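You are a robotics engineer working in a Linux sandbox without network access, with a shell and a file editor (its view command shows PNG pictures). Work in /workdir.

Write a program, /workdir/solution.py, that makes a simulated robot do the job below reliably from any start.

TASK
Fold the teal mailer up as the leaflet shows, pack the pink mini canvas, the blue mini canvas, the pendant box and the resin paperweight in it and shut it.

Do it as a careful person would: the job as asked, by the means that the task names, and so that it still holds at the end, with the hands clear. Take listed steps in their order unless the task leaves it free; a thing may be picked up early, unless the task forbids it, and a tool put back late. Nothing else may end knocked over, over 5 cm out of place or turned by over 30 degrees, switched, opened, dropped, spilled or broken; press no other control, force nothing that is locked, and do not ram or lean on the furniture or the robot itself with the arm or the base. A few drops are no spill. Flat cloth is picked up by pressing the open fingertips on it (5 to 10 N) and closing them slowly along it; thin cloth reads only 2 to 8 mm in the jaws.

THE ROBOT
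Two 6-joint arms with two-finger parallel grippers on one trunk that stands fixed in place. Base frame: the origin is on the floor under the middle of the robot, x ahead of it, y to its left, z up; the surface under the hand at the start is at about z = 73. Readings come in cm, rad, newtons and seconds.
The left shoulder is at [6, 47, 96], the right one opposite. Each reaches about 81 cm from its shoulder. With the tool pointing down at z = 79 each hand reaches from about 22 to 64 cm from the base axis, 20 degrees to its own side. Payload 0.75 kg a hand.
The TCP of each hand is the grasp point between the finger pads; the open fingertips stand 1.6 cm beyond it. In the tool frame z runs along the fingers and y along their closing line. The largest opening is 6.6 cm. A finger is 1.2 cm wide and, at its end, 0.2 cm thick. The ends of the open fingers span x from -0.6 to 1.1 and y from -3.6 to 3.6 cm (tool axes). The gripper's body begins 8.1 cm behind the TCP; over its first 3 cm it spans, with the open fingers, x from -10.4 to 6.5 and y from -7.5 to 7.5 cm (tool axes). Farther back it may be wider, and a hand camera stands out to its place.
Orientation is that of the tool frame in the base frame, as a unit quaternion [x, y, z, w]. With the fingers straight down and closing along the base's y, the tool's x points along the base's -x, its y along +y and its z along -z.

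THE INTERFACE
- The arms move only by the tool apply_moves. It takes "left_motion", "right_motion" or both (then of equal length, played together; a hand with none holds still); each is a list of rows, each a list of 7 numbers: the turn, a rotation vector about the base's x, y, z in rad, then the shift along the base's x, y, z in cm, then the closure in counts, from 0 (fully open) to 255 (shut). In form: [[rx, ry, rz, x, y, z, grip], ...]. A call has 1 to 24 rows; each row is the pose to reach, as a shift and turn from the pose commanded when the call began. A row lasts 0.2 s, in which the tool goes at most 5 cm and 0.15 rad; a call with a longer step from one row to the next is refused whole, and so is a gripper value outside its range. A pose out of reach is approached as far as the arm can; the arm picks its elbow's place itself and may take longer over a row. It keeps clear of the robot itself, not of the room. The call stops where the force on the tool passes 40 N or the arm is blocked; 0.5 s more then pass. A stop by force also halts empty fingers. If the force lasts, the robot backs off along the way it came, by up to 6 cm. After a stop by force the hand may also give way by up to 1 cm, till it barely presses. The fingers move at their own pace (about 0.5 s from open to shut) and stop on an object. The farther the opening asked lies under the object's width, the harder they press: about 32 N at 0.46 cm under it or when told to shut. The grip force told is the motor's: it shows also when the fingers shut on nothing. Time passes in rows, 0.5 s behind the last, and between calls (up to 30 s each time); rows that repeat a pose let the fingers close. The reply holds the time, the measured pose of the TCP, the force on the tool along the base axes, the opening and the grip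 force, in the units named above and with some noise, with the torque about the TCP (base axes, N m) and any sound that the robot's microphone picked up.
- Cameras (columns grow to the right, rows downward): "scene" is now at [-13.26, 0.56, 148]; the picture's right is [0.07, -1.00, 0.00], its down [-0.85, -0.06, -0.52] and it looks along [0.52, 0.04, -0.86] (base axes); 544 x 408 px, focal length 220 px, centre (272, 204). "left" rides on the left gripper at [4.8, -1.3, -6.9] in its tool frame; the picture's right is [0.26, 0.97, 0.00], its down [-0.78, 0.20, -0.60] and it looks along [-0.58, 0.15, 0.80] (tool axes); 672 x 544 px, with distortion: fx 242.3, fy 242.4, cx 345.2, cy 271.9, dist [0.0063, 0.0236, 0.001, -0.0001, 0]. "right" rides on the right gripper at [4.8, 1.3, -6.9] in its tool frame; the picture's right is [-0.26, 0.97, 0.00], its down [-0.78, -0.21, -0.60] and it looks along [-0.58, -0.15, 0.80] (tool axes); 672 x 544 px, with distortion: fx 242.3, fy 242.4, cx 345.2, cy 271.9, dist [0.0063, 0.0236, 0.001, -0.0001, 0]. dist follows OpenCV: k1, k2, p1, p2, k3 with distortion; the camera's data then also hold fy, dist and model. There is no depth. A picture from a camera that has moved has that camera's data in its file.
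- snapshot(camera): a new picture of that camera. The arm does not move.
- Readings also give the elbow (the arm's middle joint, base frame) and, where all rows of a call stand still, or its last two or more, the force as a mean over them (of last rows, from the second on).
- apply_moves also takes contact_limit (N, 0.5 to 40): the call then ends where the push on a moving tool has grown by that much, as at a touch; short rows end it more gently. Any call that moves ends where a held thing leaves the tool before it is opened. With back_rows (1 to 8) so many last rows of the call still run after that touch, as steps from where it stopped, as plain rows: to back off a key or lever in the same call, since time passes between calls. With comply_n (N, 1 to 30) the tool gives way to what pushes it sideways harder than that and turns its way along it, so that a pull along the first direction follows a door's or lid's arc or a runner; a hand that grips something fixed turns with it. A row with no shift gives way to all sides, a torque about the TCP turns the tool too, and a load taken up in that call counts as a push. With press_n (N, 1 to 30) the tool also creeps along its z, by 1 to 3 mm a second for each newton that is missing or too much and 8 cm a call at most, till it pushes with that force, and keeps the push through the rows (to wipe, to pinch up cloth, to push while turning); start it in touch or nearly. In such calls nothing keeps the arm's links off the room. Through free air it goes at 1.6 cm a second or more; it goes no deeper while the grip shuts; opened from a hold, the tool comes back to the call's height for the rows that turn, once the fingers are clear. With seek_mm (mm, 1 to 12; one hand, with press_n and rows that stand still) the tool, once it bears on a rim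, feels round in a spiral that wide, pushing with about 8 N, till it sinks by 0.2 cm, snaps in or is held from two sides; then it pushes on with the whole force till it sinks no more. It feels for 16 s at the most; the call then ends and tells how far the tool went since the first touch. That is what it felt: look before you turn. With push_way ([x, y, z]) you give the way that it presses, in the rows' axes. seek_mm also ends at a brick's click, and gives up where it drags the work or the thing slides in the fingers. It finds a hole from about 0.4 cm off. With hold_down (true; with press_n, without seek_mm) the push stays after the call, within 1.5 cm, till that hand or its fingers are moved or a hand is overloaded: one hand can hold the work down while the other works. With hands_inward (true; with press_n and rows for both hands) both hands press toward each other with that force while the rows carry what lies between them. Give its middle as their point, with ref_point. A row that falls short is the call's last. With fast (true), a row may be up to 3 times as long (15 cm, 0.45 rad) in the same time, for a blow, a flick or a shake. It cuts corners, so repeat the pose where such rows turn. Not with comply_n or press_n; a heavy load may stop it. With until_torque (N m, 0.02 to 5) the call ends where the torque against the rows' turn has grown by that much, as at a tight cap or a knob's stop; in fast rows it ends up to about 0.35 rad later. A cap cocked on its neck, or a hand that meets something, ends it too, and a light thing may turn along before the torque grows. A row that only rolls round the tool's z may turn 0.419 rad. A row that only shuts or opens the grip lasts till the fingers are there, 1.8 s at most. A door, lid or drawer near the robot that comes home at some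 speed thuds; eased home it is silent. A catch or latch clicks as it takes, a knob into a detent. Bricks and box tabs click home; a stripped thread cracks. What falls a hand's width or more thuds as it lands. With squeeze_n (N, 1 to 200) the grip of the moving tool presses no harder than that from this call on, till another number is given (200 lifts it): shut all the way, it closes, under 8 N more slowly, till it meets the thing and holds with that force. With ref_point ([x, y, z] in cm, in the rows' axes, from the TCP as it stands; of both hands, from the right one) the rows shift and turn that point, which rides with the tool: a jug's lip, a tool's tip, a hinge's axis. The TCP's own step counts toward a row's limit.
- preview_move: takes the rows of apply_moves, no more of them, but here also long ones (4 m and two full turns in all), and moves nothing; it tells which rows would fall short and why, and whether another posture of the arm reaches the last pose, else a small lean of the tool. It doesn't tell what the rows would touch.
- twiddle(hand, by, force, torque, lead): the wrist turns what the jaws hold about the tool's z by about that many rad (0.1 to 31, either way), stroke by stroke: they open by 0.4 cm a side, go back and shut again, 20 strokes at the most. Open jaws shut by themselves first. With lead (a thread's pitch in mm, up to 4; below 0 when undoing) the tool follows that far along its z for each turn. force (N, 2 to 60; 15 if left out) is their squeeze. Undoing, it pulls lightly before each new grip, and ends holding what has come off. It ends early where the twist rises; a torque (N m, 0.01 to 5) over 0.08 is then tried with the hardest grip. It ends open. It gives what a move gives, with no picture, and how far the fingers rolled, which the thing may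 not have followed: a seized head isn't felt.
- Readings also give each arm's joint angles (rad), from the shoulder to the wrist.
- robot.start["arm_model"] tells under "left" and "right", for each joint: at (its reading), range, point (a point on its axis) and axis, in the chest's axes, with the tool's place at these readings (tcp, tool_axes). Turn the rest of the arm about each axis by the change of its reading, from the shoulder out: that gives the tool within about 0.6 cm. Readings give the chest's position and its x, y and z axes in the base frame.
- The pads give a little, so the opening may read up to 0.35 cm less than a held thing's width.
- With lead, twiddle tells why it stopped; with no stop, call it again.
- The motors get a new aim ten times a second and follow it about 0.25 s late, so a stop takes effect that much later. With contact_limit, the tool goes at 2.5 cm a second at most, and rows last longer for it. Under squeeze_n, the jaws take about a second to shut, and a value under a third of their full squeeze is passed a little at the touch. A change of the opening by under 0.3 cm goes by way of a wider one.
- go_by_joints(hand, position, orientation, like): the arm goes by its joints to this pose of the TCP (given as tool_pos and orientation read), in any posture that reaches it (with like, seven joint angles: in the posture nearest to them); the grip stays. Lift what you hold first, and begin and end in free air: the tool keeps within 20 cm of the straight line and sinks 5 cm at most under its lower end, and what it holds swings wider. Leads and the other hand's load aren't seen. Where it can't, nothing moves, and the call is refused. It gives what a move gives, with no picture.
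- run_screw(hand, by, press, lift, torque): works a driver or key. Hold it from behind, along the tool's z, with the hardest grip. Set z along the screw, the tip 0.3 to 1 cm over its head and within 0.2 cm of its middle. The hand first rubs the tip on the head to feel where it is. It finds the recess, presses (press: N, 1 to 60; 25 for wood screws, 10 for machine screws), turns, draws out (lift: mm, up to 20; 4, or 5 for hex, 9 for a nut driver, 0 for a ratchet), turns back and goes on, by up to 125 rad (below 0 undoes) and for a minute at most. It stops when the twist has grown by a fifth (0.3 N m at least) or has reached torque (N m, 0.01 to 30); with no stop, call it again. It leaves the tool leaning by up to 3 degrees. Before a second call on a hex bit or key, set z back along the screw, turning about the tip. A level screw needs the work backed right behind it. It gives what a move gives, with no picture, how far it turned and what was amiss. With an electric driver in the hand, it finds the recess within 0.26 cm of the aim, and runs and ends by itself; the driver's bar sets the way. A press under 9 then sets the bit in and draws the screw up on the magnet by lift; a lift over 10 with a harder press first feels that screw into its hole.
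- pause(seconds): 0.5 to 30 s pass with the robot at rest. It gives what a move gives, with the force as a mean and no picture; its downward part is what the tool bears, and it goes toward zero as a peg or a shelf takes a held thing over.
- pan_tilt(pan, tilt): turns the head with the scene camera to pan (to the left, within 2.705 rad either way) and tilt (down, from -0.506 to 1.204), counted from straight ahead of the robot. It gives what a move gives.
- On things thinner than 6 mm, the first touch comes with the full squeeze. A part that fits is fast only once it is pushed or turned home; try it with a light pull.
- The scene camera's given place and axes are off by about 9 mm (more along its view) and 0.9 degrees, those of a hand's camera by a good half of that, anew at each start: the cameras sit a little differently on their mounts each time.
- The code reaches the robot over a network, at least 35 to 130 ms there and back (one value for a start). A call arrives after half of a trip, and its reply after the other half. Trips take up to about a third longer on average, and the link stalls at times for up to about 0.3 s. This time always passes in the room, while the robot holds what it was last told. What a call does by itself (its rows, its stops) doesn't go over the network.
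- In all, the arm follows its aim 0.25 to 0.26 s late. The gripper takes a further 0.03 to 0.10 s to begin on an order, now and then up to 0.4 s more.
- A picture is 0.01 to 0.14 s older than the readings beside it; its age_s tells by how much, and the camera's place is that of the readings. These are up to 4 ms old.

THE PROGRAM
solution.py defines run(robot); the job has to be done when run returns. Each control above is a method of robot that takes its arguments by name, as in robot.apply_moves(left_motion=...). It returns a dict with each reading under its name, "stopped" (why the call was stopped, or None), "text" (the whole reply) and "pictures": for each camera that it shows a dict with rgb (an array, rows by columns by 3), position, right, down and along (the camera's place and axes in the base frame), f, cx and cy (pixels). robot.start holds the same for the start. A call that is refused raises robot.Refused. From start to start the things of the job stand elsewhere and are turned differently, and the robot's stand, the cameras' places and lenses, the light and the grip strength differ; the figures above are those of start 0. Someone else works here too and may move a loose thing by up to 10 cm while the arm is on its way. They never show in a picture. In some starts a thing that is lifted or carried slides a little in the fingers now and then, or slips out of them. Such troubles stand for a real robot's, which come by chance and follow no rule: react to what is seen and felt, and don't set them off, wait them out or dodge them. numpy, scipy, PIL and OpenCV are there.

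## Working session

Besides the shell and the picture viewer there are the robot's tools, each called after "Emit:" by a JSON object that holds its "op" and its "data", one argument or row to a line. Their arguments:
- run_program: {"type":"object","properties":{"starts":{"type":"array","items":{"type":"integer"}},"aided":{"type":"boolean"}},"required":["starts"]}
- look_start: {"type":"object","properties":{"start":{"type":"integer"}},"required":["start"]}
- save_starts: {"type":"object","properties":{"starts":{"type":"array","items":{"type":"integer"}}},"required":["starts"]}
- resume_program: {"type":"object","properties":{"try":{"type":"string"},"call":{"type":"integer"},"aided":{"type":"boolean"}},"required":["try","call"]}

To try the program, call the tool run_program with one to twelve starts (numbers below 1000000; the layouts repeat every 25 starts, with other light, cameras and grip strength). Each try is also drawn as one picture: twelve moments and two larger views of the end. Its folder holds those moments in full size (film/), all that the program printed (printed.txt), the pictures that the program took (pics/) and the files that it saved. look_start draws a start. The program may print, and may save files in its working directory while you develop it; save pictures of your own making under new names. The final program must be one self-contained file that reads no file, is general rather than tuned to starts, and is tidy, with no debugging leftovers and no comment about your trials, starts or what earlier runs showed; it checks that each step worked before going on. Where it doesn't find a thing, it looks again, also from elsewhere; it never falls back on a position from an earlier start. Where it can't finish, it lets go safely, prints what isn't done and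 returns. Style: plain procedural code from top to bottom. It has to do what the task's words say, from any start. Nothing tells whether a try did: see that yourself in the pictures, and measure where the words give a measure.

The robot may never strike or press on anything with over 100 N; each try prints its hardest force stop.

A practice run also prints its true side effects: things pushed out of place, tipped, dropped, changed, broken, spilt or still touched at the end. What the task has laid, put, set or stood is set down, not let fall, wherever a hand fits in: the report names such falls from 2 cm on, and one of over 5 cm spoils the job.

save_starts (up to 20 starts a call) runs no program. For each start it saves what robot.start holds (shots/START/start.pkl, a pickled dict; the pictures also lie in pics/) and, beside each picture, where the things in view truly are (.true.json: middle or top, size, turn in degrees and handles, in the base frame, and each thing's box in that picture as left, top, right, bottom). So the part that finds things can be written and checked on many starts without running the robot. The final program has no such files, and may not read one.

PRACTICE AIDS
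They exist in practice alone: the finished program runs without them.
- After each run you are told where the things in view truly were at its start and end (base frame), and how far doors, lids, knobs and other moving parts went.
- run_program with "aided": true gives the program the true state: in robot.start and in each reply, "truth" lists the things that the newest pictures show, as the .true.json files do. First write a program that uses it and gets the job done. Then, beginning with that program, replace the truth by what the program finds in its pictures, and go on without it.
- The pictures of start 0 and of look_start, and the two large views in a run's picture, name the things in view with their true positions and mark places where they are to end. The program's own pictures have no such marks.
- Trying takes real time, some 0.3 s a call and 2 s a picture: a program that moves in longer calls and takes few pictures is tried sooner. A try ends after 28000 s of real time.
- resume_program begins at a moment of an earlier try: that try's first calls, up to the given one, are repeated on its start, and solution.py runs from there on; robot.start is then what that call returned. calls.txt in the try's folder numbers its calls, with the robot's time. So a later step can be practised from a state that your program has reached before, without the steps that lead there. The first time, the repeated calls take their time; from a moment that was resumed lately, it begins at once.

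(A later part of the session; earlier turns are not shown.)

```bash
cd /workdir/dev; cat p_arm.py p_move.py p_look.py
```

```text
# ---------------------------------------------------------------- the arm's geometry
JOINTS = [0, 1, 3, 4, 5, 6]


def arm_chain(model, chest):
    """Joint readings, points, axes and limits, and the tool's pose at these readings, in the base frame."""
    u, _, vt = np.linalg.svd(np.array(model['tool_axes'], float).T)
    axes = np.array(model['axis'], float)[JOINTS]
    return {'at': np.array(model['at'])[JOINTS], 'points': np.array(model['point'])[JOINTS] + chest,
            'axes': axes / np.linalg.norm(axes, axis=1)[:, None], 'range': np.array(model['range'])[JOINTS],
            'tool': pose(u @ vt, np.array(model['tcp']) + chest)}


def forward(chain, q):
    """The tool's pose at the joint angles q, and the joints' axes and points."""
    T, axes, points = np.eye(4), [], []
    for axis, point, angle in zip(chain['axes'], chain['points'], q - chain['at']):
        axes.append(T[:3, :3] @ axis)
        points.append(T[:3, :3] @ point + T[:3, 3])
        turn = cv2.Rodrigues(axis * angle)[0]
        T = T @ pose(turn, point - turn @ point)
    return T @ chain['tool'], np.array(axes), np.array(points)


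def jacobian(T, axes, points):
    return np.r_[axes.T, np.cross(axes, T[:3, 3] - points).T]


def gap(goal, T):
    """The turn and the shift that take T to the goal."""
    return np.r_[Rot.from_matrix(goal[:3, :3] @ T[:3, :3].T).as_rotvec(), goal[:3, 3] - T[:3, 3]]


def inverse(chain, goal, q):
    """Joint angles near q for a pose, and by how many cm they miss it."""
    weight = np.array([20, 20, 20, 1, 1, 1.0])
    for _ in range(40):
        T, axes, points = forward(chain, q)
        e, J = gap(goal, T) * weight, jacobian(T, axes, points) * weight[:, None]
        if np.linalg.norm(e) < 2e-3:
            break
        dq = np.linalg.solve(J.T @ J + 0.3 * np.eye(6), J.T @ e)
        q = np.clip(q + dq / max(1, np.abs(dq).max() / 0.3), chain['range'][:, 0], chain['range'][:, 1])
    return q, np.linalg.norm(e)


def postures_for(chain, goal):
    """The two elbow-up postures for a pose; the wrist bends one way in the first and the other way in the second."""
    wrist = goal[:3, 3] - 20 * goal[:3, 2] - chain['points'][0]
    free = {**chain, 'range': np.r_[chain['range'][:3], [(-9, 9)] * 3]}
    seed = np.array([-np.arctan2(wrist[1], wrist[0]), 0.2, 1.5, 0, 1.4, 0])
    for roll in (0, -2, 2):
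        q, miss = inverse(free, goal, seed + [0, 0, 0, 0, 0, roll])
        if miss < 0.05:
            break
    both = [q, np.r_[q[:3], q[3] + np.pi, -q[4], q[5] + np.pi]]
    return [np.clip((p + np.pi) % (2 * np.pi) - np.pi, *chain['range'].T) for p in sorted(both, key=lambda p: -p[4])]


def follow(chain, q, poses):
    """How ill a way through these poses suits the arm when it starts in the posture q (under 1 is good)."""
    T, worst = poses[0], 0
    for goal in poses:
        for T in between(T, goal, 8, 0.3):
            ahead, miss = inverse(chain, T, q)
            room = np.minimum(ahead - chain['range'][:, 0], chain['range'][:, 1] - ahead).min()
            stretch = np.linalg.norm(T[:3, 3] - 20 * T[:3, 2] - chain['points'][1])
            worst = max(worst, miss + 6 * max(0, 0.2 - room) + max(0, np.abs(ahead - q).max() - 0.6)
                        + 0.25 * max(0, 24 - stretch, stretch - 58.5) + 0.08 * abs(ahead[3]) + 0.03 * abs(ahead[5]))
            if worst > 6:
                return worst
            q = ahead
    return worst
# ---------------------------------------------------------------- moving the hands
def counts(opening):
    return int(np.clip(round(255 * (1 - opening / 6.6)), 0, 255))


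def note(reply):
    if 'left_tool_pos' in reply:
        S['now'] = reply
    return reply


def read_pose(hand):
    return pose(Rot.from_quat(S['now'][hand + '_orientation']).as_matrix(), S['now'][hand + '_tool_pos'])


def true_pose(hand):
    """The reading, corrected by what the hand's camera has shown."""
    T = read_pose(hand)
    return pose(T[:3, :3] @ S['twist'][hand], T[:3, 3] + S['shift'][hand])


def joints(hand):
    return np.array(S['now'][hand + '_joint angles'])[JOINTS]


def as_read(hand, T):
    """What the readings say when the tool truly is at T."""
    return pose(T[:3, :3] @ S['twist'][hand].T, T[:3, 3] - S['shift'][hand])


def between(T, goal, step, turn):
    g = gap(goal, T)
    n = int(max(np.linalg.norm(g[3:]) / step, np.linalg.norm(g[:3]) / turn)) + 1
    return [pose(cv2.Rodrigues(g[:3] * i / n)[0] @ T[:3, :3], T[:3, 3] + g[3:] * i / n) for i in range(1, n + 1)]


def rebase(hand):
    """Takes the hand's present miss as an error to be made up, not as a load."""
    S['aim'][hand] = inverse(S['chain'][hand], read_pose(hand), joints(hand))[0]


def commands_through(hand, way, step, turn, led):
    """The poses to command, a row apart, for a way of (pose, grip) points. Each joint may be led by its dead band."""
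    chain, q, lead, band = S['chain'][hand], S['aim'][hand], S['lead'][hand], S['band'][hand]
    T = forward(chain, q)[0]
    last = forward(chain, q + lead)[0]
    out = [(last, S['grip'][hand])]
    for goal, grip in way:
        S['grip'][hand] = S['grip'][hand] if grip is None else grip
        for T in between(T, as_read(hand, goal), step, turn):
            ahead = inverse(chain, T, q)[0]
            q, lead = ahead, np.clip(lead + 12 * led * (ahead - q), -band, band)
            lead = np.clip(q + lead, *chain['range'].T) - q
            out += [(C, S['grip'][hand]) for C in between(out[-1][0], forward(chain, q + lead)[0], 4.8, 0.145)]
    S['aim'][hand], S['lead'][hand] = q, lead
    return out


def play(ways, step=3.5, turn=0.125, touching=False, led=True, **options):
    """Takes one or both hands through their ways. A hand that is touching keeps its aim, so it presses but does not wind up."""
    plans = {hand: commands_through(hand, way, step, turn, led) for hand, way in ways.items()}
    count = max(len(plan) for plan in plans.values())
    plans = {hand: plan + plan[-1:] * (count - len(plan)) for hand, plan in plans.items()}
    for i in range(0, count - 1, 24):
        motions = {hand + '_motion': [[*map(float, gap(C, plan[i][0])), grip] for C, grip in plan[i + 1:i + 25]] for hand, plan in plans.items()}
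        reply = note(S['robot'].apply_moves(**motions, **options))
        short = 'out of reach' in reply['text']
        if reply['stopped'] or short:
            break
    for hand in HANDS:
        if reply['stopped'] or (short and hand in plans):
            S['lead'][hand] = np.zeros(6)
        if reply['stopped'] or (hand in plans and (short or not touching)):
            rebase(hand)
    return not (reply['stopped'] or short)


def move(hand, *goals, grip=None, **options):
    return play({hand: [(goal, grip) for goal in goals]}, **options)


def aim_of(hand):
    T = forward(S['chain'][hand], S['aim'][hand])[0]
    return pose(T[:3, :3] @ S['twist'][hand], T[:3, 3] + S['shift'][hand])


def settle(hand, goal, near=0.2, tries=2):
    """Corrects the hand's pose in free air till it is near the goal."""
    for _ in range(tries):
        g = gap(goal, true_pose(hand))
        if np.linalg.norm(g[3:]) < near and np.linalg.norm(g[:3]) < 0.12 * near:
            break
        move(hand, goal)
    return np.linalg.norm(gap(goal, true_pose(hand))[3:])


def shifted(T, by):
    return pose(T[:3, :3], T[:3, 3] + by)


def tip_of(finger=0, opening=6.6):
    """A fingertip in the tool frame: finger is -1 or 1 for one of them, 0 for the middle between them."""
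    return np.array([0.36, finger * opening / 2, 1.64])


def at(point, turn, tip):
    """The tool's pose that puts the tip at a point, both point and turn being given in the mailer frame."""
    return S['mailer'] @ pose(turn, np.array(point, float) - turn @ tip)


def where(hand, tip):
    """The tip's place in the mailer frame."""
    return (np.linalg.inv(S['mailer']) @ true_pose(hand) @ [*tip, 1])[:3]


def wait(seconds):
    note(S['robot'].pause(seconds=seconds))


def snapshot(camera):
    return note(S['robot'].snapshot(camera=camera))['pictures'][camera]


def begin(robot):
    S.update(robot=robot, now=robot.start, grip={h: 0 for h in HANDS}, twist={h: np.eye(3) for h in HANDS},
             shift={h: np.zeros(3) for h in HANDS}, angles={}, mount={}, usual={h: np.eye(3) for h in HANDS},
             unsure=dict.fromkeys(HANDS, 3.5))
    S['chain'] = {h: arm_chain(robot.start['arm_model'][h], np.array(robot.start['chest position'])) for h in HANDS}
    S.update(aim={}, lead={h: np.zeros(6) for h in HANDS}, band={h: np.radians([0.15, 1.15, 0.4, 0.2, 0.35, 0.15]) for h in HANDS})
    for hand in HANDS:
        rebase(hand)
        S['mount'][hand] = fit_mount(robot.start['pictures'][hand], nominal_mount(hand), robot.start[hand + '_grip_width'])[0]




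# ---------------------------------------------------------------- getting about
PARK = {'left': pose(frame(-UP, [0, 1, 0]), [31, 62, 104]), 'right': pose(frame(-UP, [0, 1, 0]), [30, -45, 103])}
# Points on the outside of a hand, in the tool frame: its fingers, their rail, the camera, the box behind and the wrist.
HAND = np.array([(x, y, z) for xs, ys, z in (((0.4,), (-3.5, 0, 3.5), 1.7), ((0,), (-5.5, 0, 5.5), -3), ((-2, 2), (-7.5, -2.5, 2.5, 7.5), -8),
                                             ((6.5,), (-2, 2), -7), ((-6.5, -11), (-2, 2), -9), ((-2.5, 2.5), (-2.5, 2.5), -16), ((-2.5, 2.5), (-2.5, 2.5), -22))
                 for x in xs for y in ys])


def sine(degrees):
    return np.sin(np.radians(degrees))


def cosine(degrees):
    return np.cos(np.radians(degrees))


def wrap(degrees):
    return (degrees + 180) % 360 - 180


def plan_posture(hand, poses):
    """How ill a way through these poses suits the arm at best, and the posture in which to begin it."""
    chain, way = S['chain'][hand], [as_read(hand, T) for T in poses]
    return min(((follow(chain, q, way), q) for q in postures_for(chain, way[0])), key=lambda plan: plan[0])


def strain(hand, poses):
    return plan_posture(hand, poses)[0]


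def raised(T, height):
    return shifted(T, UP * max(0, height - T[2, 3]))


def swing(hand, q):
    """Goes through free air to a posture, joint by joint."""
    T = forward(S['chain'][hand], q)[0]
    try:
        note(S['robot'].go_by_joints(hand=hand, position=T[:3, 3].tolist(), orientation=Rot.from_matrix(T[:3, :3]).as_quat().tolist(),
                                     like=np.insert(q, 2, 0).tolist()))
    except S['robot'].Refused:
        return False
    S['lead'][hand] = np.zeros(6)
    rebase(hand)
    return True


def passing_height(T):
    """How high the tool must be, at this place and so turned, for the hand to pass over the mailer."""
    if 'mailer' not in S:
        return TABLE
    card = surface(S['angles']) @ S['mailer'][:3, :3].T + S['mailer'][:3, 3]
    hand = HAND @ T[:3, :3].T
    near = np.linalg.norm(card[:, None, :2] - T[:2, 3] - hand[:, :2], axis=2) < 4
    return np.where(near, card[:, 2:] + 3.5 - hand[:, 2], TABLE).max()


def travel(hand, goal, height=TABLE + 9, grip=None, then=()):
    """Goes up, across by the joints and down to the goal, in the posture that suits the poses to follow.
    Keeps above the mailer and above the given height. Tells whether the hand got there."""
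    chain = S['chain'][hand]
    up, over = (raised(T, max(height, passing_height(T))) for T in (aim_of(hand), goal))
    end = plan_posture(hand, [over, goal, *then])[1]
    start = inverse(chain, as_read(hand, up), S['aim'][hand])[0]
    if start[4] * end[4] > 0 and min(abs(start[4]), abs(end[4])) > 0.15:
        count = int(np.abs(end - start).max() / 0.11) + 1
        way = [forward(chain, start + (end - start) * i / count)[0] for i in range(count + 1)]
        way = [pose(T[:3, :3] @ S['twist'][hand], T[:3, 3] + S['shift'][hand]) for T in way]
        need = [max(height - 1, passing_height(T)) for T in way]
        way = [raised(T, max(need[max(i - 1, 0):i + 2])) for i, T in enumerate(way)]
        if play({hand: [(way[0], None)] + [(T, grip) for T in way[1:] + [goal]]}, step=4.5, turn=0.14):
            return True
        if S['now']['stopped']:
            return False
    height = max(height + 3, TABLE + 9 + surface(S['angles'])[:, 2].max())
    move(hand, raised(aim_of(hand), height), step=4.5)
    swing(hand, inverse(chain, as_read(hand, raised(over, height)), end)[0])
    return np.abs(joints(hand) - end).max() < 0.8 and move(hand, goal, grip=grip, step=4.5)


def park(hand):
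    if np.linalg.norm(true_pose(hand)[:3, 3] - PARK[hand][:3, 3]) > 4:
        travel(hand, PARK[hand], TABLE + 12)


# ---------------------------------------------------------------- keeping track of the mailer
def look(hand, loose=None, wide=1, astray=0.25):
    """Takes a picture with a hand's camera and corrects the mailer's pose, its loose creases and the hand's own pose.
    wide scales the doubt about the mailer's pose, astray is that about the hand's place. Tells whether the mailer was recognised."""
    pic, read, before = snapshot(hand), read_pose(hand), S['mailer']
    slack = np.r_[0.05 * wide, 1.2 * wide, 1.2 * wide, [np.radians(S['unsure'][hand] + astray)] * 3, astray, astray, 0.15 + astray / 3]

    def poses(w):
        return before @ nudge([0, 0, *w[:3], 0]), pose(read[:3, :3] @ S['usual'][hand] @ cv2.Rodrigues(w[3:6])[0], read[:3, 3] + w[6:])

    def view(w):
        M, T = poses(w)
        return np.linalg.inv(M) @ T @ S['mount'][hand]

    w, angles, matched, total = fit_hand_view(pic, view, slack, S['angles'], loose or {}, max(wide, 2 * astray))
    S['fit'] = pic, view(w), angles, matched, total, w
    if matched < max(25, 0.35 * total) or np.abs(w / slack)[3:].max() > 4:
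        return False
    S['angles'], (S['mailer'], T) = angles, poses(w)
    S['twist'][hand], S['shift'][hand] = read[:3, :3].T @ T[:3, :3], w[6:]
    S['usual'][hand] = S['usual'][hand] @ cv2.Rodrigues(w[3:6] * (0.3 if S['unsure'][hand] < 2 else 1))[0]
    S['unsure'][hand] = 1.3
    return True


def overview(height=17):
    """A pose from which the left hand's camera sees the mailer."""
    x, y = S['mailer'][:2, 3]
    return pose(frame(-UP, [0, 1, 0]), [np.clip(x - 5, 30, 48), max(y, 5), TABLE + height])


def find_mailer(loose=None):
    """Finds the mailer afresh: roughly with the head's camera, then with the left hand's."""
    for pan, tilt in ((0.45, 0.95), (0.1, 1.0), (0.75, 0.9)):
        park('left')
        note(S['robot'].pan_tilt(pan=pan, tilt=tilt))
        T = mailer_in_scene(snapshot('scene'), S['angles'])
        if T is None:
            continue
        S['mailer'] = T
        travel('left', overview(27 if S['angles'].get('back', 0) > 20 else 17), TABLE + 17)
        if look('left', loose, 3):
            error = wrap(yaw_of(T) - yaw_of(S['mailer']))
            if abs(error) < 8:
                turn = true_pose('left')[:3, :3]
                S['twist']['left'] = S['usual']['left'] = S['twist']['left'] @ turn.T @ turn_about(UP, error) @ turn
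                return look('left', loose)
    return False
```

```bash
cd /workdir/dev; cat p_ops.py p_side.py j1.py k8.py
```

```text
# ---------------------------------------------------------------- sliding and holding the mailer
HUB = (38.5, 39.0)


def pressing(force):
    return {'press_n': force, 'push_way': [0, 0, -1], 'touching': True}


def press_down(hand, T, force, **options):
    """Sets the fingertips down at a pose and presses."""
    move(hand, shifted(T, UP * 1.2))
    settle(hand, shifted(T, UP * 1.2), 0.15)
    move(hand, shifted(T, UP * 0.1), step=1)
    return move(hand, *[aim_of(hand)] * 5, **pressing(force), **options)


def lift_off(hand, by=5, grip=None, **options):
    move(hand, shifted(aim_of(hand), UP * 1.2), touching=True, grip=grip, **options)
    rebase(hand)
    move(hand, shifted(aim_of(hand), UP * by))


def clear_height():
    """How high the tool must be to pass over the mailer."""
    return TABLE + (28 if S['angles'].get('back', 0) > 15 else 11)


def middle_of(M):
    """The point about which the flat blank turns in the least room, and its yaw."""
    return np.array([*(M @ [0, 5, 0, 1])[:2], yaw_of(M)])


def ride(stops):
    """Mailer poses, a small step apart, through stops of its middle and yaw."""
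    way = []
    for a, b in zip(stops, stops[1:]):
        a, b = np.array(a), np.array(b)
        count = int(max(np.linalg.norm(b[:2] - a[:2]) / 2.5, abs(b[2] - a[2]) / 6)) + 1
        way += [flat_pose(*(a + (b - a) * i / count)) @ pose(np.eye(3), [0, -5, 0]) for i in range(1, count + 1)]
    return way


def see_mailer(loose=None, wide=1):
    return look('left', loose, wide) or look('left', loose, 3) or find_mailer(loose)


def drag(spots, shift, turn):
    """Presses the open fingertips on one of these spots of the flat blank and drags it. The fingers slip, so they go farther than it should."""
    def stroke(spot, s):
        start = middle_of(S['mailer'])
        way = [S['mailer']] + ride([start, start + [*(1.15 * shift), turn]])
        turns = [turn_about(UP, turn * f) @ frame(-UP, [0, s, 0]) for f in np.linspace(-0.3, 0.7, len(way))]
        return [M @ pose(R, [*spot, CARD] - R @ tip_of()) for M, R in zip(way, turns)]

    def cost(choice):
        way = stroke(*choice)
        return strain('left', way[::3] + way[-1:]) + max(0, 33 - min(T[0, 3] for T in way)) + 0.02 * np.linalg.norm(choice[0])

    choice = min([(spot, s) for spot in spots for s in (1, -1)], key=cost)
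    before = S['mailer']
    travel('left', shifted(stroke(*choice)[0], UP * 7), TABLE + 9, grip=0)
    if not see_mailer(wide=2) or np.linalg.norm(gap(before, S['mailer']) * [20, 20, 20, 1, 1, 1]) > 3 or true_pose('left')[2, 3] > TABLE + 12:
        return
    way = stroke(*choice)
    press_down('left', way[0], 7)
    sunk = aim_of('left')[2, 3] - way[0][2, 3]
    move('left', *[shifted(T, UP * sunk) for T in way[1:]], step=2.6, turn=0.14, led=False, **pressing(7))
    show('dragged')
    lift_off('left')
    find_mailer()


def bring_blank():
    """Drags the flat blank to where it can be turned, and turns it till its front wall points roughly along the arm."""
    for _ in range(9):
        x, y, yaw = middle_of(S['mailer'])
        shift = np.array(HUB) - (x, y)
        turn = min((wrap(goal - yaw) for goal in (-22, 183)), key=abs)
        if np.linalg.norm(shift) > (4 if abs(turn) > 22 else 6):
            drag([(0, 0), (0, 8), (0, 16), (7, 0), (-7, 0), (14, 0), (-14, 0), (0, -7)], shift, 0)
        elif abs(turn) > 22:
            drag([(12.2 * a, 5.9 * b) for a in (1, -1) for b in (1, -1)], shift, np.clip(turn, -60, 60))
        else:
            return True
    return False


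# ---------------------------------------------------------------- bending flaps
# A hinge is a point on a crease and the way the flat flap points from it, in the mailer frame.
FRONT = (np.array([-2.4, -5.9, 0]), np.array([0, -1.0, 0]))
NOTCH = (np.array([0, -5.9, 0]), FRONT[1])


def rolled(out, s, roll):
    """The tool's turn with the fingers across a crease, leaning inward by roll; the finger s is the outer one."""
    return frame(-UP * cosine(roll) + out * sine(roll), s * (out * cosine(roll) + UP * sine(roll)))


def arc(out, angle):
    return out * cosine(angle) + UP * sine(angle)


def on_flap(hinge, s, angle, radius=2.9):
    """The tool's pose with the fingers along a flap that stands at this angle, and their tips this far from the crease."""
    return at(hinge[0] + UP * CARD / 2 + radius * arc(hinge[1], angle), rolled(hinge[1], s, angle - 90), tip_of())


def better_way_round(way_of, hand='left'):
    """Which of the hand's two ways round suits a way; way_of gives the poses for each."""
    return min((1, -1), key=lambda s: strain(hand, way_of(s)))


def lift_edge(hinge, name, depth):
    """Raises a flat flap: one fingertip presses behind its crease, the other catches its edge, and the hand rolls over.
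    Gives the roll up to which the edge was held."""
    crease, out = hinge
    spot = crease - out * min(6.35 - depth, 1.45)
    s = better_way_round(lambda s: [at(spot + UP * 4, rolled(out, s, r), tip_of(-s)) for r in (0, 42, -50)])
    if np.linalg.norm(where('left', tip_of(-s)) - spot) > 9:
        travel('left', at(spot + UP * 6, rolled(out, s, -2.6), tip_of(-s)), clear_height(), grip=0)
    move('left', at(spot + UP * 4, rolled(out, s, -2.6), tip_of(-s)), grip=0)
    if not (look('left', {name: 8}, 2) or look('left', {name: 20}, 3)):
        find_mailer({name: 20})
        return 0
    move('left', at(spot + UP * 2, rolled(out, s, -2.6), tip_of(-s)))
    held = 0
    if press_down('left', at(spot + UP * 0.2, rolled(out, s, -2.6), tip_of(-s)), 13, led=False):
        move('left', aim_of('left'), aim_of('left'), grip=counts(depth - 0.7), squeeze_n=11, led=False, **pressing(13))
        tip = tip_of(-s, S['now']['left_grip_width'])
        pivot = (np.linalg.inv(S['mailer']) @ aim_of('left') @ [*tip, 1])[:3]
        for roll in (2, 4.5, 7, 10, 14, 19, 26, 34, 42):
            pivot[2] = (np.linalg.inv(S['mailer']) @ aim_of('left') @ [*tip, 1])[2]
            move('left', at(pivot - out * 0.06 * (roll + 2.6), rolled(out, s, roll), tip), turn=0.06, led=False, **pressing(13))
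            if S['now']['left_grip_force'] < 3:
                break
            held = roll
    show('rolled %s' % held)
    S['angles'][name] = max(S['angles'].get(name, 0), 0.68 * held - 7)
    lift_off('left', 4, grip=0, squeeze_n=200)
    move('left', at(spot + UP * 7, rolled(out, s, 0), tip_of(-s)))
    return held


def raise_flap(hinge, name, depth):
    """Lifts a flap's edge, a little more with each try, till a finger fits under it."""
    for _ in range(10):
        if lift_edge(hinge, name, depth) >= 26 and see_mailer({name: 14}, 3) and S['angles'][name] > 11:
            return True
    return False


def take_flap(hinge, name, s):
    """Pinches a raised flap, and gives the angle at which the hand then holds it (None if it does not)."""
    crease, out = hinge
    angle = S['angles'][name]
    if angle < 42:
        outer = tip_of(s)
        travel('left', at(crease + out * 8 + UP * 3, rolled(out, s, -58), outer), clear_height(), grip=0)
        if not look('left', {name: 8}, 2):
            return None
        move('left', at(crease + out * 6.5 + UP * 0.5, rolled(out, s, -58), outer))
        settle('left', at(crease + out * 6.5 + UP * 0.5, rolled(out, s, -58), outer))
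        move('left', at(crease + out * 2.6 + UP * 0.5, rolled(out, s, -58), outer), step=1.5)
        play({'left': [(at(crease + out * (2.6 - 0.3 * f) + UP * (0.5 + 2 * f), rolled(out, s, -58 + 13 * f), tip_of(s, 6.6 * (1 - f))), int(255 * f))
                       for f in np.linspace(0.1, 1, 8)]}, touching=True, squeeze_n=200)
        angle = 45
    else:
        angle = max(angle, 52)
        travel('left', on_flap(hinge, s, angle, 8.5), clear_height(), grip=counts(4.0))
        if not look('left', {name: 8}, 2):
            return None
        angle = max(S['angles'][name], 52)
        move('left', on_flap(hinge, s, angle, 7), on_flap(hinge, s, angle))
        settle('left', on_flap(hinge, s, angle))
    move('left', *[on_flap(hinge, s, angle)] * 3, grip=255, squeeze_n=200, touching=True)
    S['angles'][name] = angle
    show('taken')
    return angle


def bend(hinge, name, s, to):
    angle = S['angles'][name]
    S['angles'][name] = to
    return move('left', *[on_flap(hinge, s, a) for a in np.linspace(angle, to, int(abs(to - angle) / 8) + 2)[1:]], touching=True, turn=0.09)


def leave_flap(hinge, name, s, rest):
    """Eases the held flap back to where it will rest, and lets go."""
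    bend(hinge, name, s, max(rest, 55))
    move('left', aim_of('left'), aim_of('left'), grip=counts(4.0), touching=True)
    rebase('left')
    move('left', on_flap(hinge, s, max(rest, 55), 9))
    S['angles'][name] = rest


def slide_way(start, goal, by):
    """The mailer's poses on its way from one pose to another, turning by so many degrees."""
    a, b = middle_of(start), middle_of(goal)
    b[2] = a[2] + by
    return ride([a, *([(*HUB, a[2]), (*HUB, b[2])] if abs(by) > 40 and S['angles'].get('back', 0) < 40 else []), b])


def fold_front(goal):
    """Takes the raised front wall, bends it far over and slides the blank by it to the goal."""
    start = S['mailer']
    by = wrap(yaw_of(goal) - yaw_of(start))

    def carried(s):
        grasp = np.linalg.inv(S['mailer']) @ on_flap(FRONT, s, 84)
        return [M @ grasp for M in slide_way(S['mailer'], goal, by)]

    s = better_way_round(lambda s: [on_flap(FRONT, s, a) for a in (32, 90, 147, 84)] + carried(s)[::3] + carried(s)[-1:])
    if take_flap(FRONT, 'front', s) is None:
        return False
    bend(FRONT, 'front', s, 147)
    wait(24)
    show('front')
    bend(FRONT, 'front', s, 84)
    move('left', *carried(s), touching=True)
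    S['mailer'] = goal
    show('carried')
    leave_flap(FRONT, 'front', s, 84)


# ---------------------------------------------------------------- the ears
def wall_of(ear):
    return 'front' if ear[0] == 'f' else 'back'


def on_ear(ear, s, slant, wall, angle, back=0.0):
    """The tool's pose on an ear, for these angles of its wall and itself. The fingers come over its top edge, or slanted from its tip."""
    sx, sy = 1 if ear[-1] == 'R' else -1, 1 if ear[0] == 'b' else -1
    turns, shifts = fold({wall_of(ear): wall, ear: angle})
    k, out = NAMES.index(ear), np.array([sx * sine(slant), sy * cosine(slant), 0])
    return at(turns[k] @ (np.array([sx * 11.7, sy * 8.9, 0]) + back * out) + shifts[k], turns[k] @ frame(-out, s * UP), tip_of())


def stepwise(stops, size=8):
    """Points between the stops, a small step apart."""
    stops = np.array(stops, float)
    return [a + (b - a) * f for a, b in zip(stops, stops[1:]) for f in np.linspace(0, 1, int(np.abs(b - a).max() / size) + 2)[1:]]


def work_ear(ear, stops, slants):
    """Pinches an ear and takes it through these angles of its wall and itself."""
    wall = wall_of(ear)

    def now():
        return S['angles'].get(wall, 0), S['angles'].get(ear, 0)

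    s, slant = min([(s, slant) for s in (1, -1) for slant in slants],
                   key=lambda c: strain('left', [on_ear(ear, *c, *now(), 7)] + [on_ear(ear, *c, *a) for a in [now()] + stops]))
    print(ear, s, slant)
    travel('left', on_ear(ear, s, slant, *now(), 7), clear_height(), grip=counts(4.0))
    if not look('left', {ear: 8, wall: 8, 'lid': 4}, 2):
        return False
    move('left', on_ear(ear, s, slant, *now(), 4.5), on_ear(ear, s, slant, *now()))
    settle('left', on_ear(ear, s, slant, *now()))
    move('left', *[on_ear(ear, s, slant, *now())] * 3, grip=255, squeeze_n=200, touching=True)
    show('ear taken')
    for stop in stops:
        move('left', *[shifted(on_ear(ear, s, slant, *a), UP * 0.3) for a in stepwise([now(), stop])], touching=True, turn=0.09)
        S['angles'].update({wall: stop[0], ear: stop[1]})
        snapshot('scene'); show('ear at %s' % (stop,))
        if max(stop) > 120:
            wait(24 if stop[0] > 120 else 12)
    move('left', aim_of('left'), aim_of('left'), grip=counts(4.0), touching=True)
    rebase('left')
    move('left', on_ear(ear, s, slant, *now(), 7))
    snapshot('scene'); show('left it')
    return look('left', {ear: 14, wall: 14, 'lid': 4}, 2)


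def fold_back():
    hinge = (np.array([9.5, 8.3, 0]), np.array([1.0, 0, 0]))
    if not raise_flap(hinge, 'bearR', 5.4):
        return False
    checkpoint('earlifted')
    s = better_way_round(lambda s: [on_flap(hinge, s, a) for a in (32, 90, 115)])
    if take_flap(hinge, 'bearR', s) is None:
        return False
    bend(hinge, 'bearR', s, 110)
    leave_flap(hinge, 'bearR', s, 55)
    show('ear up')
    checkpoint('earup')
    return work_ear('bearR', [(45, 25), (90, 0), (143, -18), (62, 0), (62, 142), (84, 86)], [50])


def carry(goal, by=None):
    """Slides the mailer by its standing front wall."""
    by = wrap(yaw_of(goal) - yaw_of(S['mailer'])) if by is None else by
    rest = S['angles']['front']

    def carried(s):
        grasp = np.linalg.inv(S['mailer']) @ on_flap(FRONT, s, max(rest, 52))
        return [M @ grasp for M in slide_way(S['mailer'], goal, by)]

    s = better_way_round(lambda s: [on_flap(FRONT, s, rest, 8.5)] + carried(s)[::3] + carried(s)[-1:])
    if take_flap(FRONT, 'front', s) is None:
        return False
    move('left', *carried(s), touching=True)
    S['mailer'] = goal
    leave_flap(FRONT, 'front', s, rest)
    return see_mailer({'front': 8}, 2)


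# ---------------------------------------------------------------- the side walls
def outward(side):
    return np.array([1.0 if side == 'R' else -1.0, 0, 0])


# ---------------------------------------------------------------- the side walls
def pitched(out, lean, pitch):
    """The tool's turn across a side wall, with its camera toward the lid and its wrist pitched toward the front."""
    return rolled(out, int(out[0]), lean) @ turn_about([0, 1, 0], pitch)


def corner(finger=0, opening=6.6):
    return np.array([-0.2, finger * opening / 2, 1.64])


def on_wing(side, gap=0.0):
    turns, shifts = fold(S['angles'])
    k, out = NAMES.index('lid'), outward(side)
    away = out * cosine(24) + np.array([0, sine(24), 0])
    return at(turns[k] @ (np.array([8.9 * out[0], 18.5, 0]) + gap * away) + shifts[k], turns[k] @ frame(-away, -out[0] * UP), tip_of())


def hold_lid(side, deeper=0.0):
    travel('right', on_wing(side, 9), TABLE + 14, grip=0, then=[on_wing(side, -deeper)])
    settle('right', on_wing(side, 9))
    look('right', {'back': 1, 'lid': 1}, 0.1, 1.5)
    move('right', on_wing(side, 7), on_wing(side, -deeper))
    settle('right', on_wing(side, -deeper))
    move('right', *[on_wing(side, -deeper)] * 3, grip=255, squeeze_n=200, touching=True)
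    S['held'] = np.linalg.inv(S['mailer']) @ aim_of('right'), S['angles']['back'], S['mailer']


def lean_lid(to):
    grasp, start, M = S['held']
    turn = turn_about([1, 0, 0], to - start)
    crease = np.array([0, 5.9, CARD / 2])
    S['angles']['back'] = to
    move('right', shifted(M @ pose(turn, crease - turn @ crease) @ grasp, -0.8 * UP), touching=True, turn=0.06)


def leave_lid():
    move('right', aim_of('right'), aim_of('right'), grip=0, squeeze_n=200, touching=True)
    rebase('right')
    T = aim_of('right')
    move('right', shifted(T, -9 * T[:3, 2]), shifted(T, -14 * T[:3, 2] + 5 * UP))


def by_side(side, x, y, z, lean, pitch=28, w=0.0):
    """The tool's pose and grip that put the inner fingertip at a point beside a side wall."""
    out = outward(side)
    return at(out * x + [0, y, z], pitched(out, lean, pitch), corner(-int(out[0]), w)), counts(w)


def astride(side, z, pitch, y=4.2):
    return at(outward(side) * 9.55 + [0, y, z], pitched(outward(side), 0, pitch), corner())


def side_start(side):
    return by_side(side, 22.5, 2.5, 11, -27, 10)[0]


def raise_side(side):
    start = S['angles']['outer' + side]

    def under(a):
        return by_side(side, 9.3 + 12.2 * cosine(a), 2.5 + a / 50, max(12.2 * sine(a) - 2.4, 1.0), -25 - a / 10, 10 + a / 5)

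    def round_top(d):
        return by_side(side, 9.82 + 2.3 * cosine(d) + 0.25 * sine(d), 4, 5.96 + 2.3 * sine(d) - 0.25 * cosine(d), -32)

    play({'left': [by_side(side, 22.5, 2.5, 8, -27, 10), by_side(side, 22.3, 2.5, max(12.2 * sine(start) - 3.2, 1.0), -27, 10)]})
    play({'left': [under(a) for a in np.linspace(start, 65, 6)]}, step=2, touching=True); both('65',side=side)
    play({'left': [round_top(d) for d in (90, 110, 130, 150, 165)]}, step=1.2, touching=True); both('b165',side=side)
    play({'left': [by_side(side, 7, 4, 7.4, -20, w=3), by_side(side, 5.8, 4, 7.5, -20, w=5.2), by_side(side, 5.8, 4, 7.5, -28, w=5.2)]}, step=0.7, turn=0.08, touching=True); both('over',side=side)


def straddle(side, steps):
    def across(t, lean):
        r = np.interp(t, (30, 65), (3.6, 5.2))
        x, z = 9.14 - r * cosine(t) - 0.2 * sine(t), 5.96 - r * sine(t) + 0.2 * cosine(t)
        w = (9.9 - x) / cosine(lean) if lean < 0 else (9.9 - x) * cosine(lean) + (5.96 - z) * sine(lean)
        return by_side(side, x, 4, z, lean, w=w)

    play({'left': [across(*a) for a in steps]}, touching=True, squeeze_n=14, step=0.5, turn=0.06)
    both('%d' % steps[-1][0],side=side)
CHEAT=True
def tilted(side, slope):
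    """The mailer's pose when it is tipped up on a side wall's crease."""
    out = outward(side)
    turn = turn_about(np.cross(UP, out), slope)
    return S['mailer'] @ pose(turn, out * 9.82 - turn @ out * 9.82)

def crease_sides(goal):
    rest = S['angles']['front']
    by = wrap(yaw_of(goal) - yaw_of(S['mailer']))
    def grasp(s):
        return np.linalg.inv(S['mailer']) @ on_flap(FRONT, s, rest)
    s = better_way_round(lambda s: [on_flap(FRONT, s, rest, 8.5), goal @ grasp(s)])
    take_flap(FRONT, 'front', s)
    g = grasp(s)
    move('left', *[M @ g for M in slide_way(S['mailer'], goal, by)], touching=True)
    S['mailer'] = goal
    for side in 'RL':
        for a,b in ((0,20),(20,45),(45,68)):
            move('left', *[tilted(side, c) @ g for c in np.linspace(a,b,5)[1:]], touching=True, turn=0.09)
            snapshot('scene'); show('tilt %s %d'%(side,b))
        wait(20)
        move('left', *[tilted(side, c) @ g for c in np.linspace(68,0,12)[1:]], touching=True, turn=0.09)
        snapshot('scene'); show('back')
    leave_flap(FRONT, 'front', s, rest)
    S['angles'].update(outerR=40,outerL=40)
    return see_mailer({'front': 8,'outerR':20,'outerL':20,'back':8}, 2)
def run(robot):
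    restore(robot,'/workdir/runs/045_start14/cp_fearR.pkl')
    print(crease_sides(flat_pose(40,40,90))); checkpoint('creased'); snapshot('scene'); show('end')
def run(robot):
    restore(robot,'/workdir/runs/072_start14/cp_station2.pkl'); side='L'
    S['angles'].update(front=87)
    move('left',side_start(side))
    hold_lid('R'); lean_lid(S['angles']['back']); rep('wing',cam='scene',h='right')
    look('left', {'outerL': 4, 'back': 2,'lid':2}, 1)
    checkpoint('anchored2')
    raise_side('L'); checkpoint('held2')
    straddle(side,((-20,-28),(-20,-28),(-10,-20),(0,-12),(10,-4),(20,4),(32,9),(44,9)))
    straddle(side,((52,6),(60,3),(66,0),(66,0)))
    checkpoint('astride2')
    move('left', astride(side,0.6,28), touching=True, step=0.5, turn=0.05); both('low')
    move('left', *[aim_of('left')] * 5, grip=255, squeeze_n=200, touching=True); both('hard')
    move('left', *[aim_of('left')] * 3, grip=counts(2.2), touching=True); both('open')
    checkpoint('squeezed2')
    for z, pitch in ((1.7,40),(1.7, 45), (1.0, 47)):
        move('left', astride(side,z, pitch), astride(side,z, pitch), touching=True, step=0.5, turn=0.05)
    both('low')
    move('left', astride(side,2.5, 40), touching=True); rebase('left'); both('off'); leave_lid(); both('free'); checkpoint('homeL')
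```

```bash
cd /workdir/dev; cat p_shut.py l4.py t42.py dbg.py off.py
```

```text
# ---------------------------------------------------------------- the wings, the tuck flap and the lid
def on_card(name, spot, slant, s, angle, back=0.0):
    """The tool's pose with its tips at a spot of a panel that is folded by this angle. The fingers come from the blank's lid end, slanted toward its x."""
    turns, shifts = fold({**S['angles'], name: angle})
    k, out = NAMES.index(name), np.array([sine(slant), cosine(slant), 0])
    return at(turns[k] @ (np.array([*spot, 0]) + back * out) + shifts[k], turns[k] @ frame(-out, s * UP), tip_of())


def crease_flap(name, spot, slants, peak, rest, seconds, bear):
    """Pinches a flap of the lid, bends it to the peak, holds it there and eases it back.
    The hand bears down by so many degrees on the mailer's far side, to keep it from turning along."""
    def way(s, slant):
        return [on_card(name, spot, slant, s, a) for a in np.linspace(S['angles'].get(name, 0), peak, 5)]

    def poised(back):
        return on_card(name, spot, slant, s, S['angles'].get(name, 0), back)

    def bent(angle):
        T = on_card(name, spot, slant, s, angle)
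        turn = turn_about(S['mailer'][:3, 1], -bear * np.sign(spot[0])) @ T[:3, :3]
        return pose(turn, (T @ [*tip_of(), 1])[:3] - turn @ tip_of() - UP * np.interp(angle, (0, 60), (0.2, 0.7)))

    s, slant = min([(s, slant) for s in (1, -1) for slant in slants], key=lambda c: strain('left', way(*c)))
    print(name, s, slant, strain('left', way(s, slant)))
    if not (travel('left', poised(7), grip=0, then=way(s, slant)) and look('left', {name: 8, 'lid': 5}, 2)):
        return False
    move('left', poised(4))
    look('left', {name: 4, 'lid': 3})
    move('left', poised(0), grip=counts(4.5))
    settle('left', poised(0))
    move('left', *[poised(0)] * 4, grip=255, squeeze_n=200, touching=True)
    lidrep('pinched')
    start = S['angles'].get(name, 0)
    for a, b in ((start, start), (start, 50), (50, 100), (100, peak)):
        move('left', *[bent(c[0]) for c in [[a]] + stepwise([[a], [b]])], touching=True, turn=0.09)
        lidrep('at %d' % b)
    wait(seconds)
    move('left', *[bent(c[0]) for c in stepwise([[peak], [rest]])], touching=True, turn=0.09)
    S['angles'][name] = rest
    move('left', poised(0), touching=True)
    move('left', aim_of('left'), aim_of('left'), grip=counts(4.0), touching=True)
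    rebase('left')
    move('left', poised(7), grip=0)
    lidrep('left')
    return look('left', {name: 30, 'lid': 8}, 3)


def on_lid(point, turn, tip):
    """The tool's pose that puts a tip at a point, both point and turn being given as on the flat blank and riding with the lid."""
    turns, shifts = fold(S['angles'])
    k = NAMES.index('lid')
    return at(turns[k] @ point + shifts[k], turns[k] @ turn, tip)


def cupping(s, lid, tuck, lean, span=3.5):
    """The pose and grip that put one fingertip on the lid's back and the other on the tuck flap's, the hand leaning toward the lid's back."""
    turns, shifts = fold({**S['angles'], 'lid': lid})
    k, normal = NAMES.index('lid'), np.array([0, -sine(tuck), cosine(tuck)])
    tip = np.array([0, 23.15 + span * cosine(tuck), span * sine(tuck)]) - 0.14 * normal
    along, closing = np.array([0, -cosine(lean), sine(lean)]), np.array([0, sine(lean), cosine(lean)])
    opening = np.clip((tip[2] + 0.14) / closing[2] + np.interp(tuck, (70, 100), (1.2, 0)), 0, 6.6)
    return at(turns[k] @ tip + shifts[k], turns[k] @ frame(along, s * closing), tip_of(s, opening)), counts(opening)
CHEAT=True
def shut_lid():
    def stops():
        lid,tuck=S['angles']['lid'],S['angles']['tuck']
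        return [(lid,tuck-10,25),(lid,80,30),(lid+8,108,38),(40,108,42),(62,108,42),(72,108,42),(80,104,42)]
    s=better_way_round(lambda s:[cupping(s,*a)[0] for a in stops()])
    def above(d):
        T=cupping(s,*stops()[0])[0]; return shifted(T,-d*T[:3,2])
    travel('left',above(5),grip=0,then=[cupping(s,*a)[0] for a in stops()])
    look('left',{'tuck':8,'lid':5},1.5); checkpoint('poised')
    move('left',above(1.5),grip=cupping(s,*stops()[0])[1]); look('left',{'tuck':4,'lid':3},1)
    settle('left',above(0.3),0.15)
    st=stops()
    for i,(a,b) in enumerate(zip(st,st[1:])):
        play({'left':[cupping(s,*c) for c in [a]+stepwise([a,b],5)]},touching=True,step=1.2,turn=0.07)
        lidrep('cup %d %d %d'%tuple(b)); checkpoint('cup%d'%i)
    def on_top(lid,lean,w):
        S['angles']['lid']=lid
        return on_lid(np.array([0,19.6,-0.14]),frame([0,-cosine(lean),sine(lean)],s*np.array([0,sine(lean),cosine(lean)])),tip_of(-s,w)),counts(w)
    play({'left':[on_top(80,42,4.6),on_top(81,38,5.8),on_top(82,34,6.4)]},touching=True,step=1.2,turn=0.07); lidrep('opened')
    play({'left':[on_top(86,55,6.6),on_top(88,70,6.6)]},touching=True,step=1.2,turn=0.07); lidrep('88')
    play({'left':[on_top(94,80,6.6),on_top(100,88,6.6)]},touching=True,step=1,turn=0.07); lidrep('100'); checkpoint('pressed')
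    wait(20); lidrep('waited')
    lift_off('left',8); lidrep('off'); wait(10); lidrep('later'); checkpoint('off')
def run(robot):
    restore(robot,'/workdir/runs/078_start14/cp_stationR.pkl')
    print(crease_flap('wingR',(11.4,18.6),[58],152,86,24,8)); checkpoint('wingR')
    if TR['teal mailer right lid wing']['now']<50: return
    print(carry(flat_pose(46,31,-78))); S['angles'].update(back=85,front=87); checkpoint('stationL')
    print(crease_flap('wingL',(-11.4,18.6),[-58],152,86,24,8)); checkpoint('wingL')
    print(carry(flat_pose(43,33,-28))); S['angles'].update(back=85,front=87); checkpoint('stationT')
    print(crease_flap('tuck',(0,25.7),[0,15,-15],112,56,0.5,0)); checkpoint('tuck')
    shut_lid()
exec(open('t40.py').read().split("if __name__")[0])
def backstop(spot,dive,s,swing=0,back=0):
    p=(S['mailer']@[*spot,1])[:3]; out=turn_about(UP,swing)@unit((p-S['chain']['right']['points'][1])*(1,1,0))
    along=out*cosine(dive)-UP*sine(dive); R=frame(along,s*np.cross(UP,out))
    return pose(R,p-back*along-R@tip_of())
def wing_way(side,slant,s):
    sx=outward(side)[0]; n='wing'+side
    return [on_card(n,(sx*11.4,18.6),sx*slant,s,{n:0},6)]+[on_card(n,(sx*11.4,18.6),sx*slant,s,{n:a}) for a in (0,40,80,115,150)]
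def job(c):
    side=c[0]; S['mailer']=flat_pose(*c[1:])
    spot=(-6,7.0,4.5) if side=='R' else (10.3,-3.5,3.8)
    b=min((trouble('right',[backstop(spot,d,s,0,4),backstop(spot,d,s)]),d,s) for d in (25,35,45) for s in (1,-1))
    if b[0]>2: return c,(9,0,0),b
    a=min((trouble('left',w)+max(0,far(w)-62),sl,s) for sl in (52,60) for s in (1,-1) for w in [wing_way(side,sl,s)])
    return c,a,b
if __name__=='__main__':
    C=list(itertools.product('R',(35,37,39,41),(26,28,30,32,34),(90,97,104,111,118)))+list(itertools.product('L',(40,42,44,46,48),(24,26,28,30),(-66,-73,-80,-87,-94)))
    with mp.Pool() as p: R=p.map(job,C)
    for side in 'RL':
        [print(c,'%.2f %d %d'%a,'%.2f %d %d'%b) for c,a,b in sorted([r for r in R if r[0][0]==side],key=lambda r:max(r[1][0],r[2][0]))[:24]]
import pickle,time,os
np.set_printoptions(precision=2,suppress=True,linewidth=200)
TR={}
_note=note
def note(r):
    for e in r.get('truth',[]): TR[e['name']]=e
    if 'truth' in r: S['truth']=r['truth']
    if 'heard' in r.get('text',''): print('   HEARD',NC[0],[l for l in r['text'].split('\n') if 'heard' in l])
    if r.get('stopped'): print('  STOP',NC[0],str(r['stopped'])[:130])
    elif 'text' in r:
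        x=[l for l in extra(r) if 'heard' not in l]
        if x: print('   TEXT',NC[0],x)
    return _note(r)
SHORT={'front wall':'front','back wall':'back','lid':'lid','tuck flap':'tuck'}
for _s,_S in (('left','L'),('right','R')):
    for _a,_b in (('front ear','fear'),('back ear','bear'),('outer wall','outer'),('wall top','top'),('inner wall','inner'),('lid wing','wing')): SHORT[_s+' '+_a]=_b+_S
def tangles(cur=True):
    return {SHORT[e['name'][12:]]:e['now'] for e in (S.get('truth',[]) if cur else TR.values()) if 'now' in e}
def fmt(d,lim=1.5): return ' '.join(f"{n}={a:.0f}" for n,a in sorted(d.items()) if abs(a)>=lim)
def angs():
    m=TR.get('teal mailer'); s='' if m is None else f"{m['centre']} y{m['yaw']:.0f} t{m['tilt']:.0f} "
    return s+fmt(tangles())
def extra(r):
    return [l[:260] for l in r['text'].split('\n') if not any(l.startswith(k) for k in ('t:','left_','right_','chest','head','left joints','right joints','stops so','stopped in','taken'))]
def show(tag,h='left',tip=None):
    r=S['now']; tip=tip_of() if tip is None else tip
    print(f"{NC[0]} {tag} {h[0]} {where(h,tip).round(1)} F{np.array(r[h+'_ft_force']).round(0)} w{r[h+'_grip_width']:.1f} | {angs()}",*extra(r))
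def true_mailer():
    m=TR['teal mailer']; S['mailer']=flat_pose(*m['centre'][:2],m['yaw'])
_look=look; NL=[0]
def look(hand,*a,**k):
    t=time.process_time(); M0=S['mailer']; A0=dict(S['angles']); g0=np.linalg.inv(M0)@true_pose(hand)@S['mount'][hand]
    ok=_look(hand,*a,**k); pic,cam,ang,n,tot,w=S['fit']; M=S['mailer']; m=TR.get('teal mailer'); ta=tangles()
    e='' if m is None else f"err {M[:2,3]-m['centre'][:2]} {wrap(yaw_of(M)-m['yaw']):.1f}"
    d=' '.join(f"{q}={v:.0f}"+(f"({ta[q]:.0f})" if q in ta else '') for q,v in ang.items() if q in ((a[0] if a else k.get('loose')) or {}))
    print(f"{NC[0]} look{NL[0]} {hand[0]} {'ok' if ok else 'FAIL'} {n}/{tot} {e} {d} tw{np.degrees(w[3:6]).round(1)} sh{w[6:].round(1)} {time.process_time()-t:.1f}s")
    pickle.dump(dict(pic={q:v for q,v in pic.items() if q not in('white','teal','light','is_teal','grid')},guess=g0,before=A0,cam=cam,angles=ang,args=(a,k),truth=tangles(False),hand=hand,ok=ok),open(f'look{NL[0]:03d}.pkl','wb')); NL[0]+=1
    if not ok and CHEAT:
        snapshot('scene'); true_mailer(); S['angles'].update(tangles()); return True
    return ok
CHEAT=False
NC=[0]
class Spy:
    def __init__(s,r): s.r=r; s.start=r.start; s.Refused=r.Refused
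    def __getattr__(s,n):
        def f(**k):
            NC[0]+=1
            try: r=getattr(s.r,n)(**k)
            except s.Refused as e: print('  REFUSED',NC[0],n,str(e)[:200]); raise
            if n=='go_by_joints': print('  joints',NC[0],k['hand'],np.degrees(k['like']).round(),'->',np.degrees(r[k['hand']+'_joint angles']).round(),'t',S['now']['t'],r['t'])
            return r
        return f
def checkpoint(name):
    print('CHECKPOINT',name,NC[0],'t',S['now']['t'])
    pickle.dump(({k:v for k,v in S.items() if k not in('robot','now','fit')},NC[0],TR),open(f'cp_{name}.pkl','wb'))
def restore(robot,path):
    st,NC[0],tr=pickle.load(open(path,'rb')); S.update(st); TR.update(tr); S['robot']=Spy(robot); note(robot.start); S.setdefault('usual',dict(S['twist'])); S.setdefault('unsure',{'left':1.3,'right':3.5})
_print=print; _log=open('log.txt','a')
def print(*a,**k): _print(*a,file=_log,flush=True)

def rep(t,tip=None,cam='left',h='left'):
    snapshot(cam); show(t,h,tip=tip)
def both(t,tip=None,side='L'):
    a={}
    if S['grip']['right']>200: snapshot('right'); a=tangles()
    snapshot('left'); a.update(tangles()); r=S['now']; m=TR['teal mailer']
    print(f"{NC[0]} {t} {where('left',corner() if tip is None else tip).round(1)} F{np.array(r['left_ft_force']).round(0)} R{np.array(r['right_ft_force']).round(0)} w{r['left_grip_width']:.2f} | {m['centre']} y{m['yaw']:.0f} t{m['tilt']:.0f}",' '.join(f'{k}={v:.1f}' for k,v in sorted(a.items()) if k in('front','back','lid') or k[-1]==side))
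def thing_truth(name):
    e=TR.get({'pink canvas':'pink mini canvas','blue canvas':'blue mini canvas','paperweight':'resin paperweight'}.get(name,name))
    return None if e is None else (e['centre'][:2],e['foot_top_z'][1],e['yaw'],e['tilt'])
def lidrep(t):
    a={}
    for c in ('scene','left'): snapshot(c); a.update(tangles())
    r=S['now']; m=TR['teal mailer']
    print(f"{NC[0]} {t} F{np.array(r['left_ft_force']).round(0)} e{(S['mailer'][:3,:3].T@gap(true_pose('left'),aim_of('left'))[3:]).round(1)}{np.degrees(S['mailer'][:3,:3].T@gap(true_pose('left'),aim_of('left'))[:3]).round(0)} w{r['left_grip_width']:.2f} | {m['centre']} y{m['yaw']:.0f} t{m['tilt']:.0f}",' '.join(f'{k}={v:.1f}' for k,v in sorted(a.items()) if k in('front','back','lid','tuck','wingL','wingR')))
import pickle
for f in 'p_head p_model p_see p_finger p_arm p_move p_look p_ops p_side p_item p_pack p_shut'.split(): exec(open(f'/workdir/dev/{f}.py').read())
np.set_printoptions(precision=2,suppress=True,linewidth=200)
def cp(path):
    st,_,tr=pickle.load(open('/workdir/runs/'+path+'.pkl','rb')); S.update(st); return tr
def _box(x,y,z,d=0.9):
    g=np.array(np.meshgrid(*[np.linspace(a,b,int((b-a)/d)+2) for a,b in (x,y,z)],indexing='ij')).reshape(3,-1).T
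    lo,hi=g.min(0),g.max(0); return g[((g==lo)|(g==hi)).any(1)]
PARTS={'rail':_box((-2,2.3),(-7.5,7.5),(-11.7,-8.1)),'cube':_box((4,6.5),(-2.3,2.3),(-10,-7)),'wrist':_box((-2.5,2.5),(-2.5,2.5),(-24,-11.7)),
 'box':_box((-2.2,2.2),(-2.3,2.3),(-1.6,1.6))@turn_about([0,1,0],-30).T+[-8.5,0,-10.9]}
def finger_points(w,s):
    P=[]
    for t in np.arange(0,9.7,0.5):
        x0,x1=max(-0.2-0.03*t-0.3*max(0,t-3),-1.8),min(0.85+0.21*t,1.9); y1=min(0.2+0.416*t,3.1)
        P+=[(x,s*(w/2+y),1.64-t) for x in np.linspace(x0,x1,4) for y in np.linspace(0,y1,4)]
    return np.array(P)
FAR=[cv2.distanceTransform((CHART!=k).astype(np.uint8),cv2.DIST_L2,5)/20 for k in range(len(NAMES))]
def clearance(T,angles,w=0.3,skip=(),skip_fingers=()):
    """T: tool pose in the mailer frame -> sorted list of (gap, part, panel)"""
    out=[]; sh=fold(angles)
    for part,P in {**PARTS,'f+':finger_points(w,1),'f-':finger_points(w,-1)}.items():
        Q=P@T[:3,:3].T+T[:3,3]; out.append((round(Q[:,2].min(),1),part,'table'))
        for k,n in enumerate(NAMES):
            if n in skip or (part[0]=='f' and n in skip_fingers): continue
            L=(Q-sh[1][k])@sh[0][k]; c=np.clip((L[:,0]+24)*20,0,959).astype(int); r=np.clip((L[:,1]+14)*20,0,899).astype(int)
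            out.append((round(max(0,np.hypot(FAR[k][r,c],L[:,2]).min()-0.14),1),part,n))
    return sorted(out)
def rel(T): return np.linalg.inv(S['mailer'])@T
def worst(lst,n=3): return ' '.join(f'{g:.1f}:{p}/{q}' for g,p,q in lst[:n])
HANDPTS=np.vstack(list(PARTS.values()))[::7]
def trouble(hand,poses,detail=False):
    bad,q=plan_posture(hand,poses); qs=[]; T=as_read(hand,poses[0]); keep=0
    if bad>3 and not detail: return bad
    for goal in poses:
        for T in between(T,as_read(hand,goal),8,0.3):
            if detail: q=inverse(S['chain'][hand],T,q)[0]; qs.append(q)
            P=HANDPTS@T[:3,:3].T+T[:3,3]; low=P[P[:,2]<90]
            keep=max(keep,0.3*max(0,22-low[:,0].min()) if len(low) else 0)
    return (bad+keep,np.degrees(np.array(qs))) if detail else bad+keep
def footprint(M,angles):
    P=rim_points(fold(angles),np.array([0,0,50.]),RIM)[0]@M[:3,:3].T+M[:3,3]; return P.min(0),P.max(0)
```

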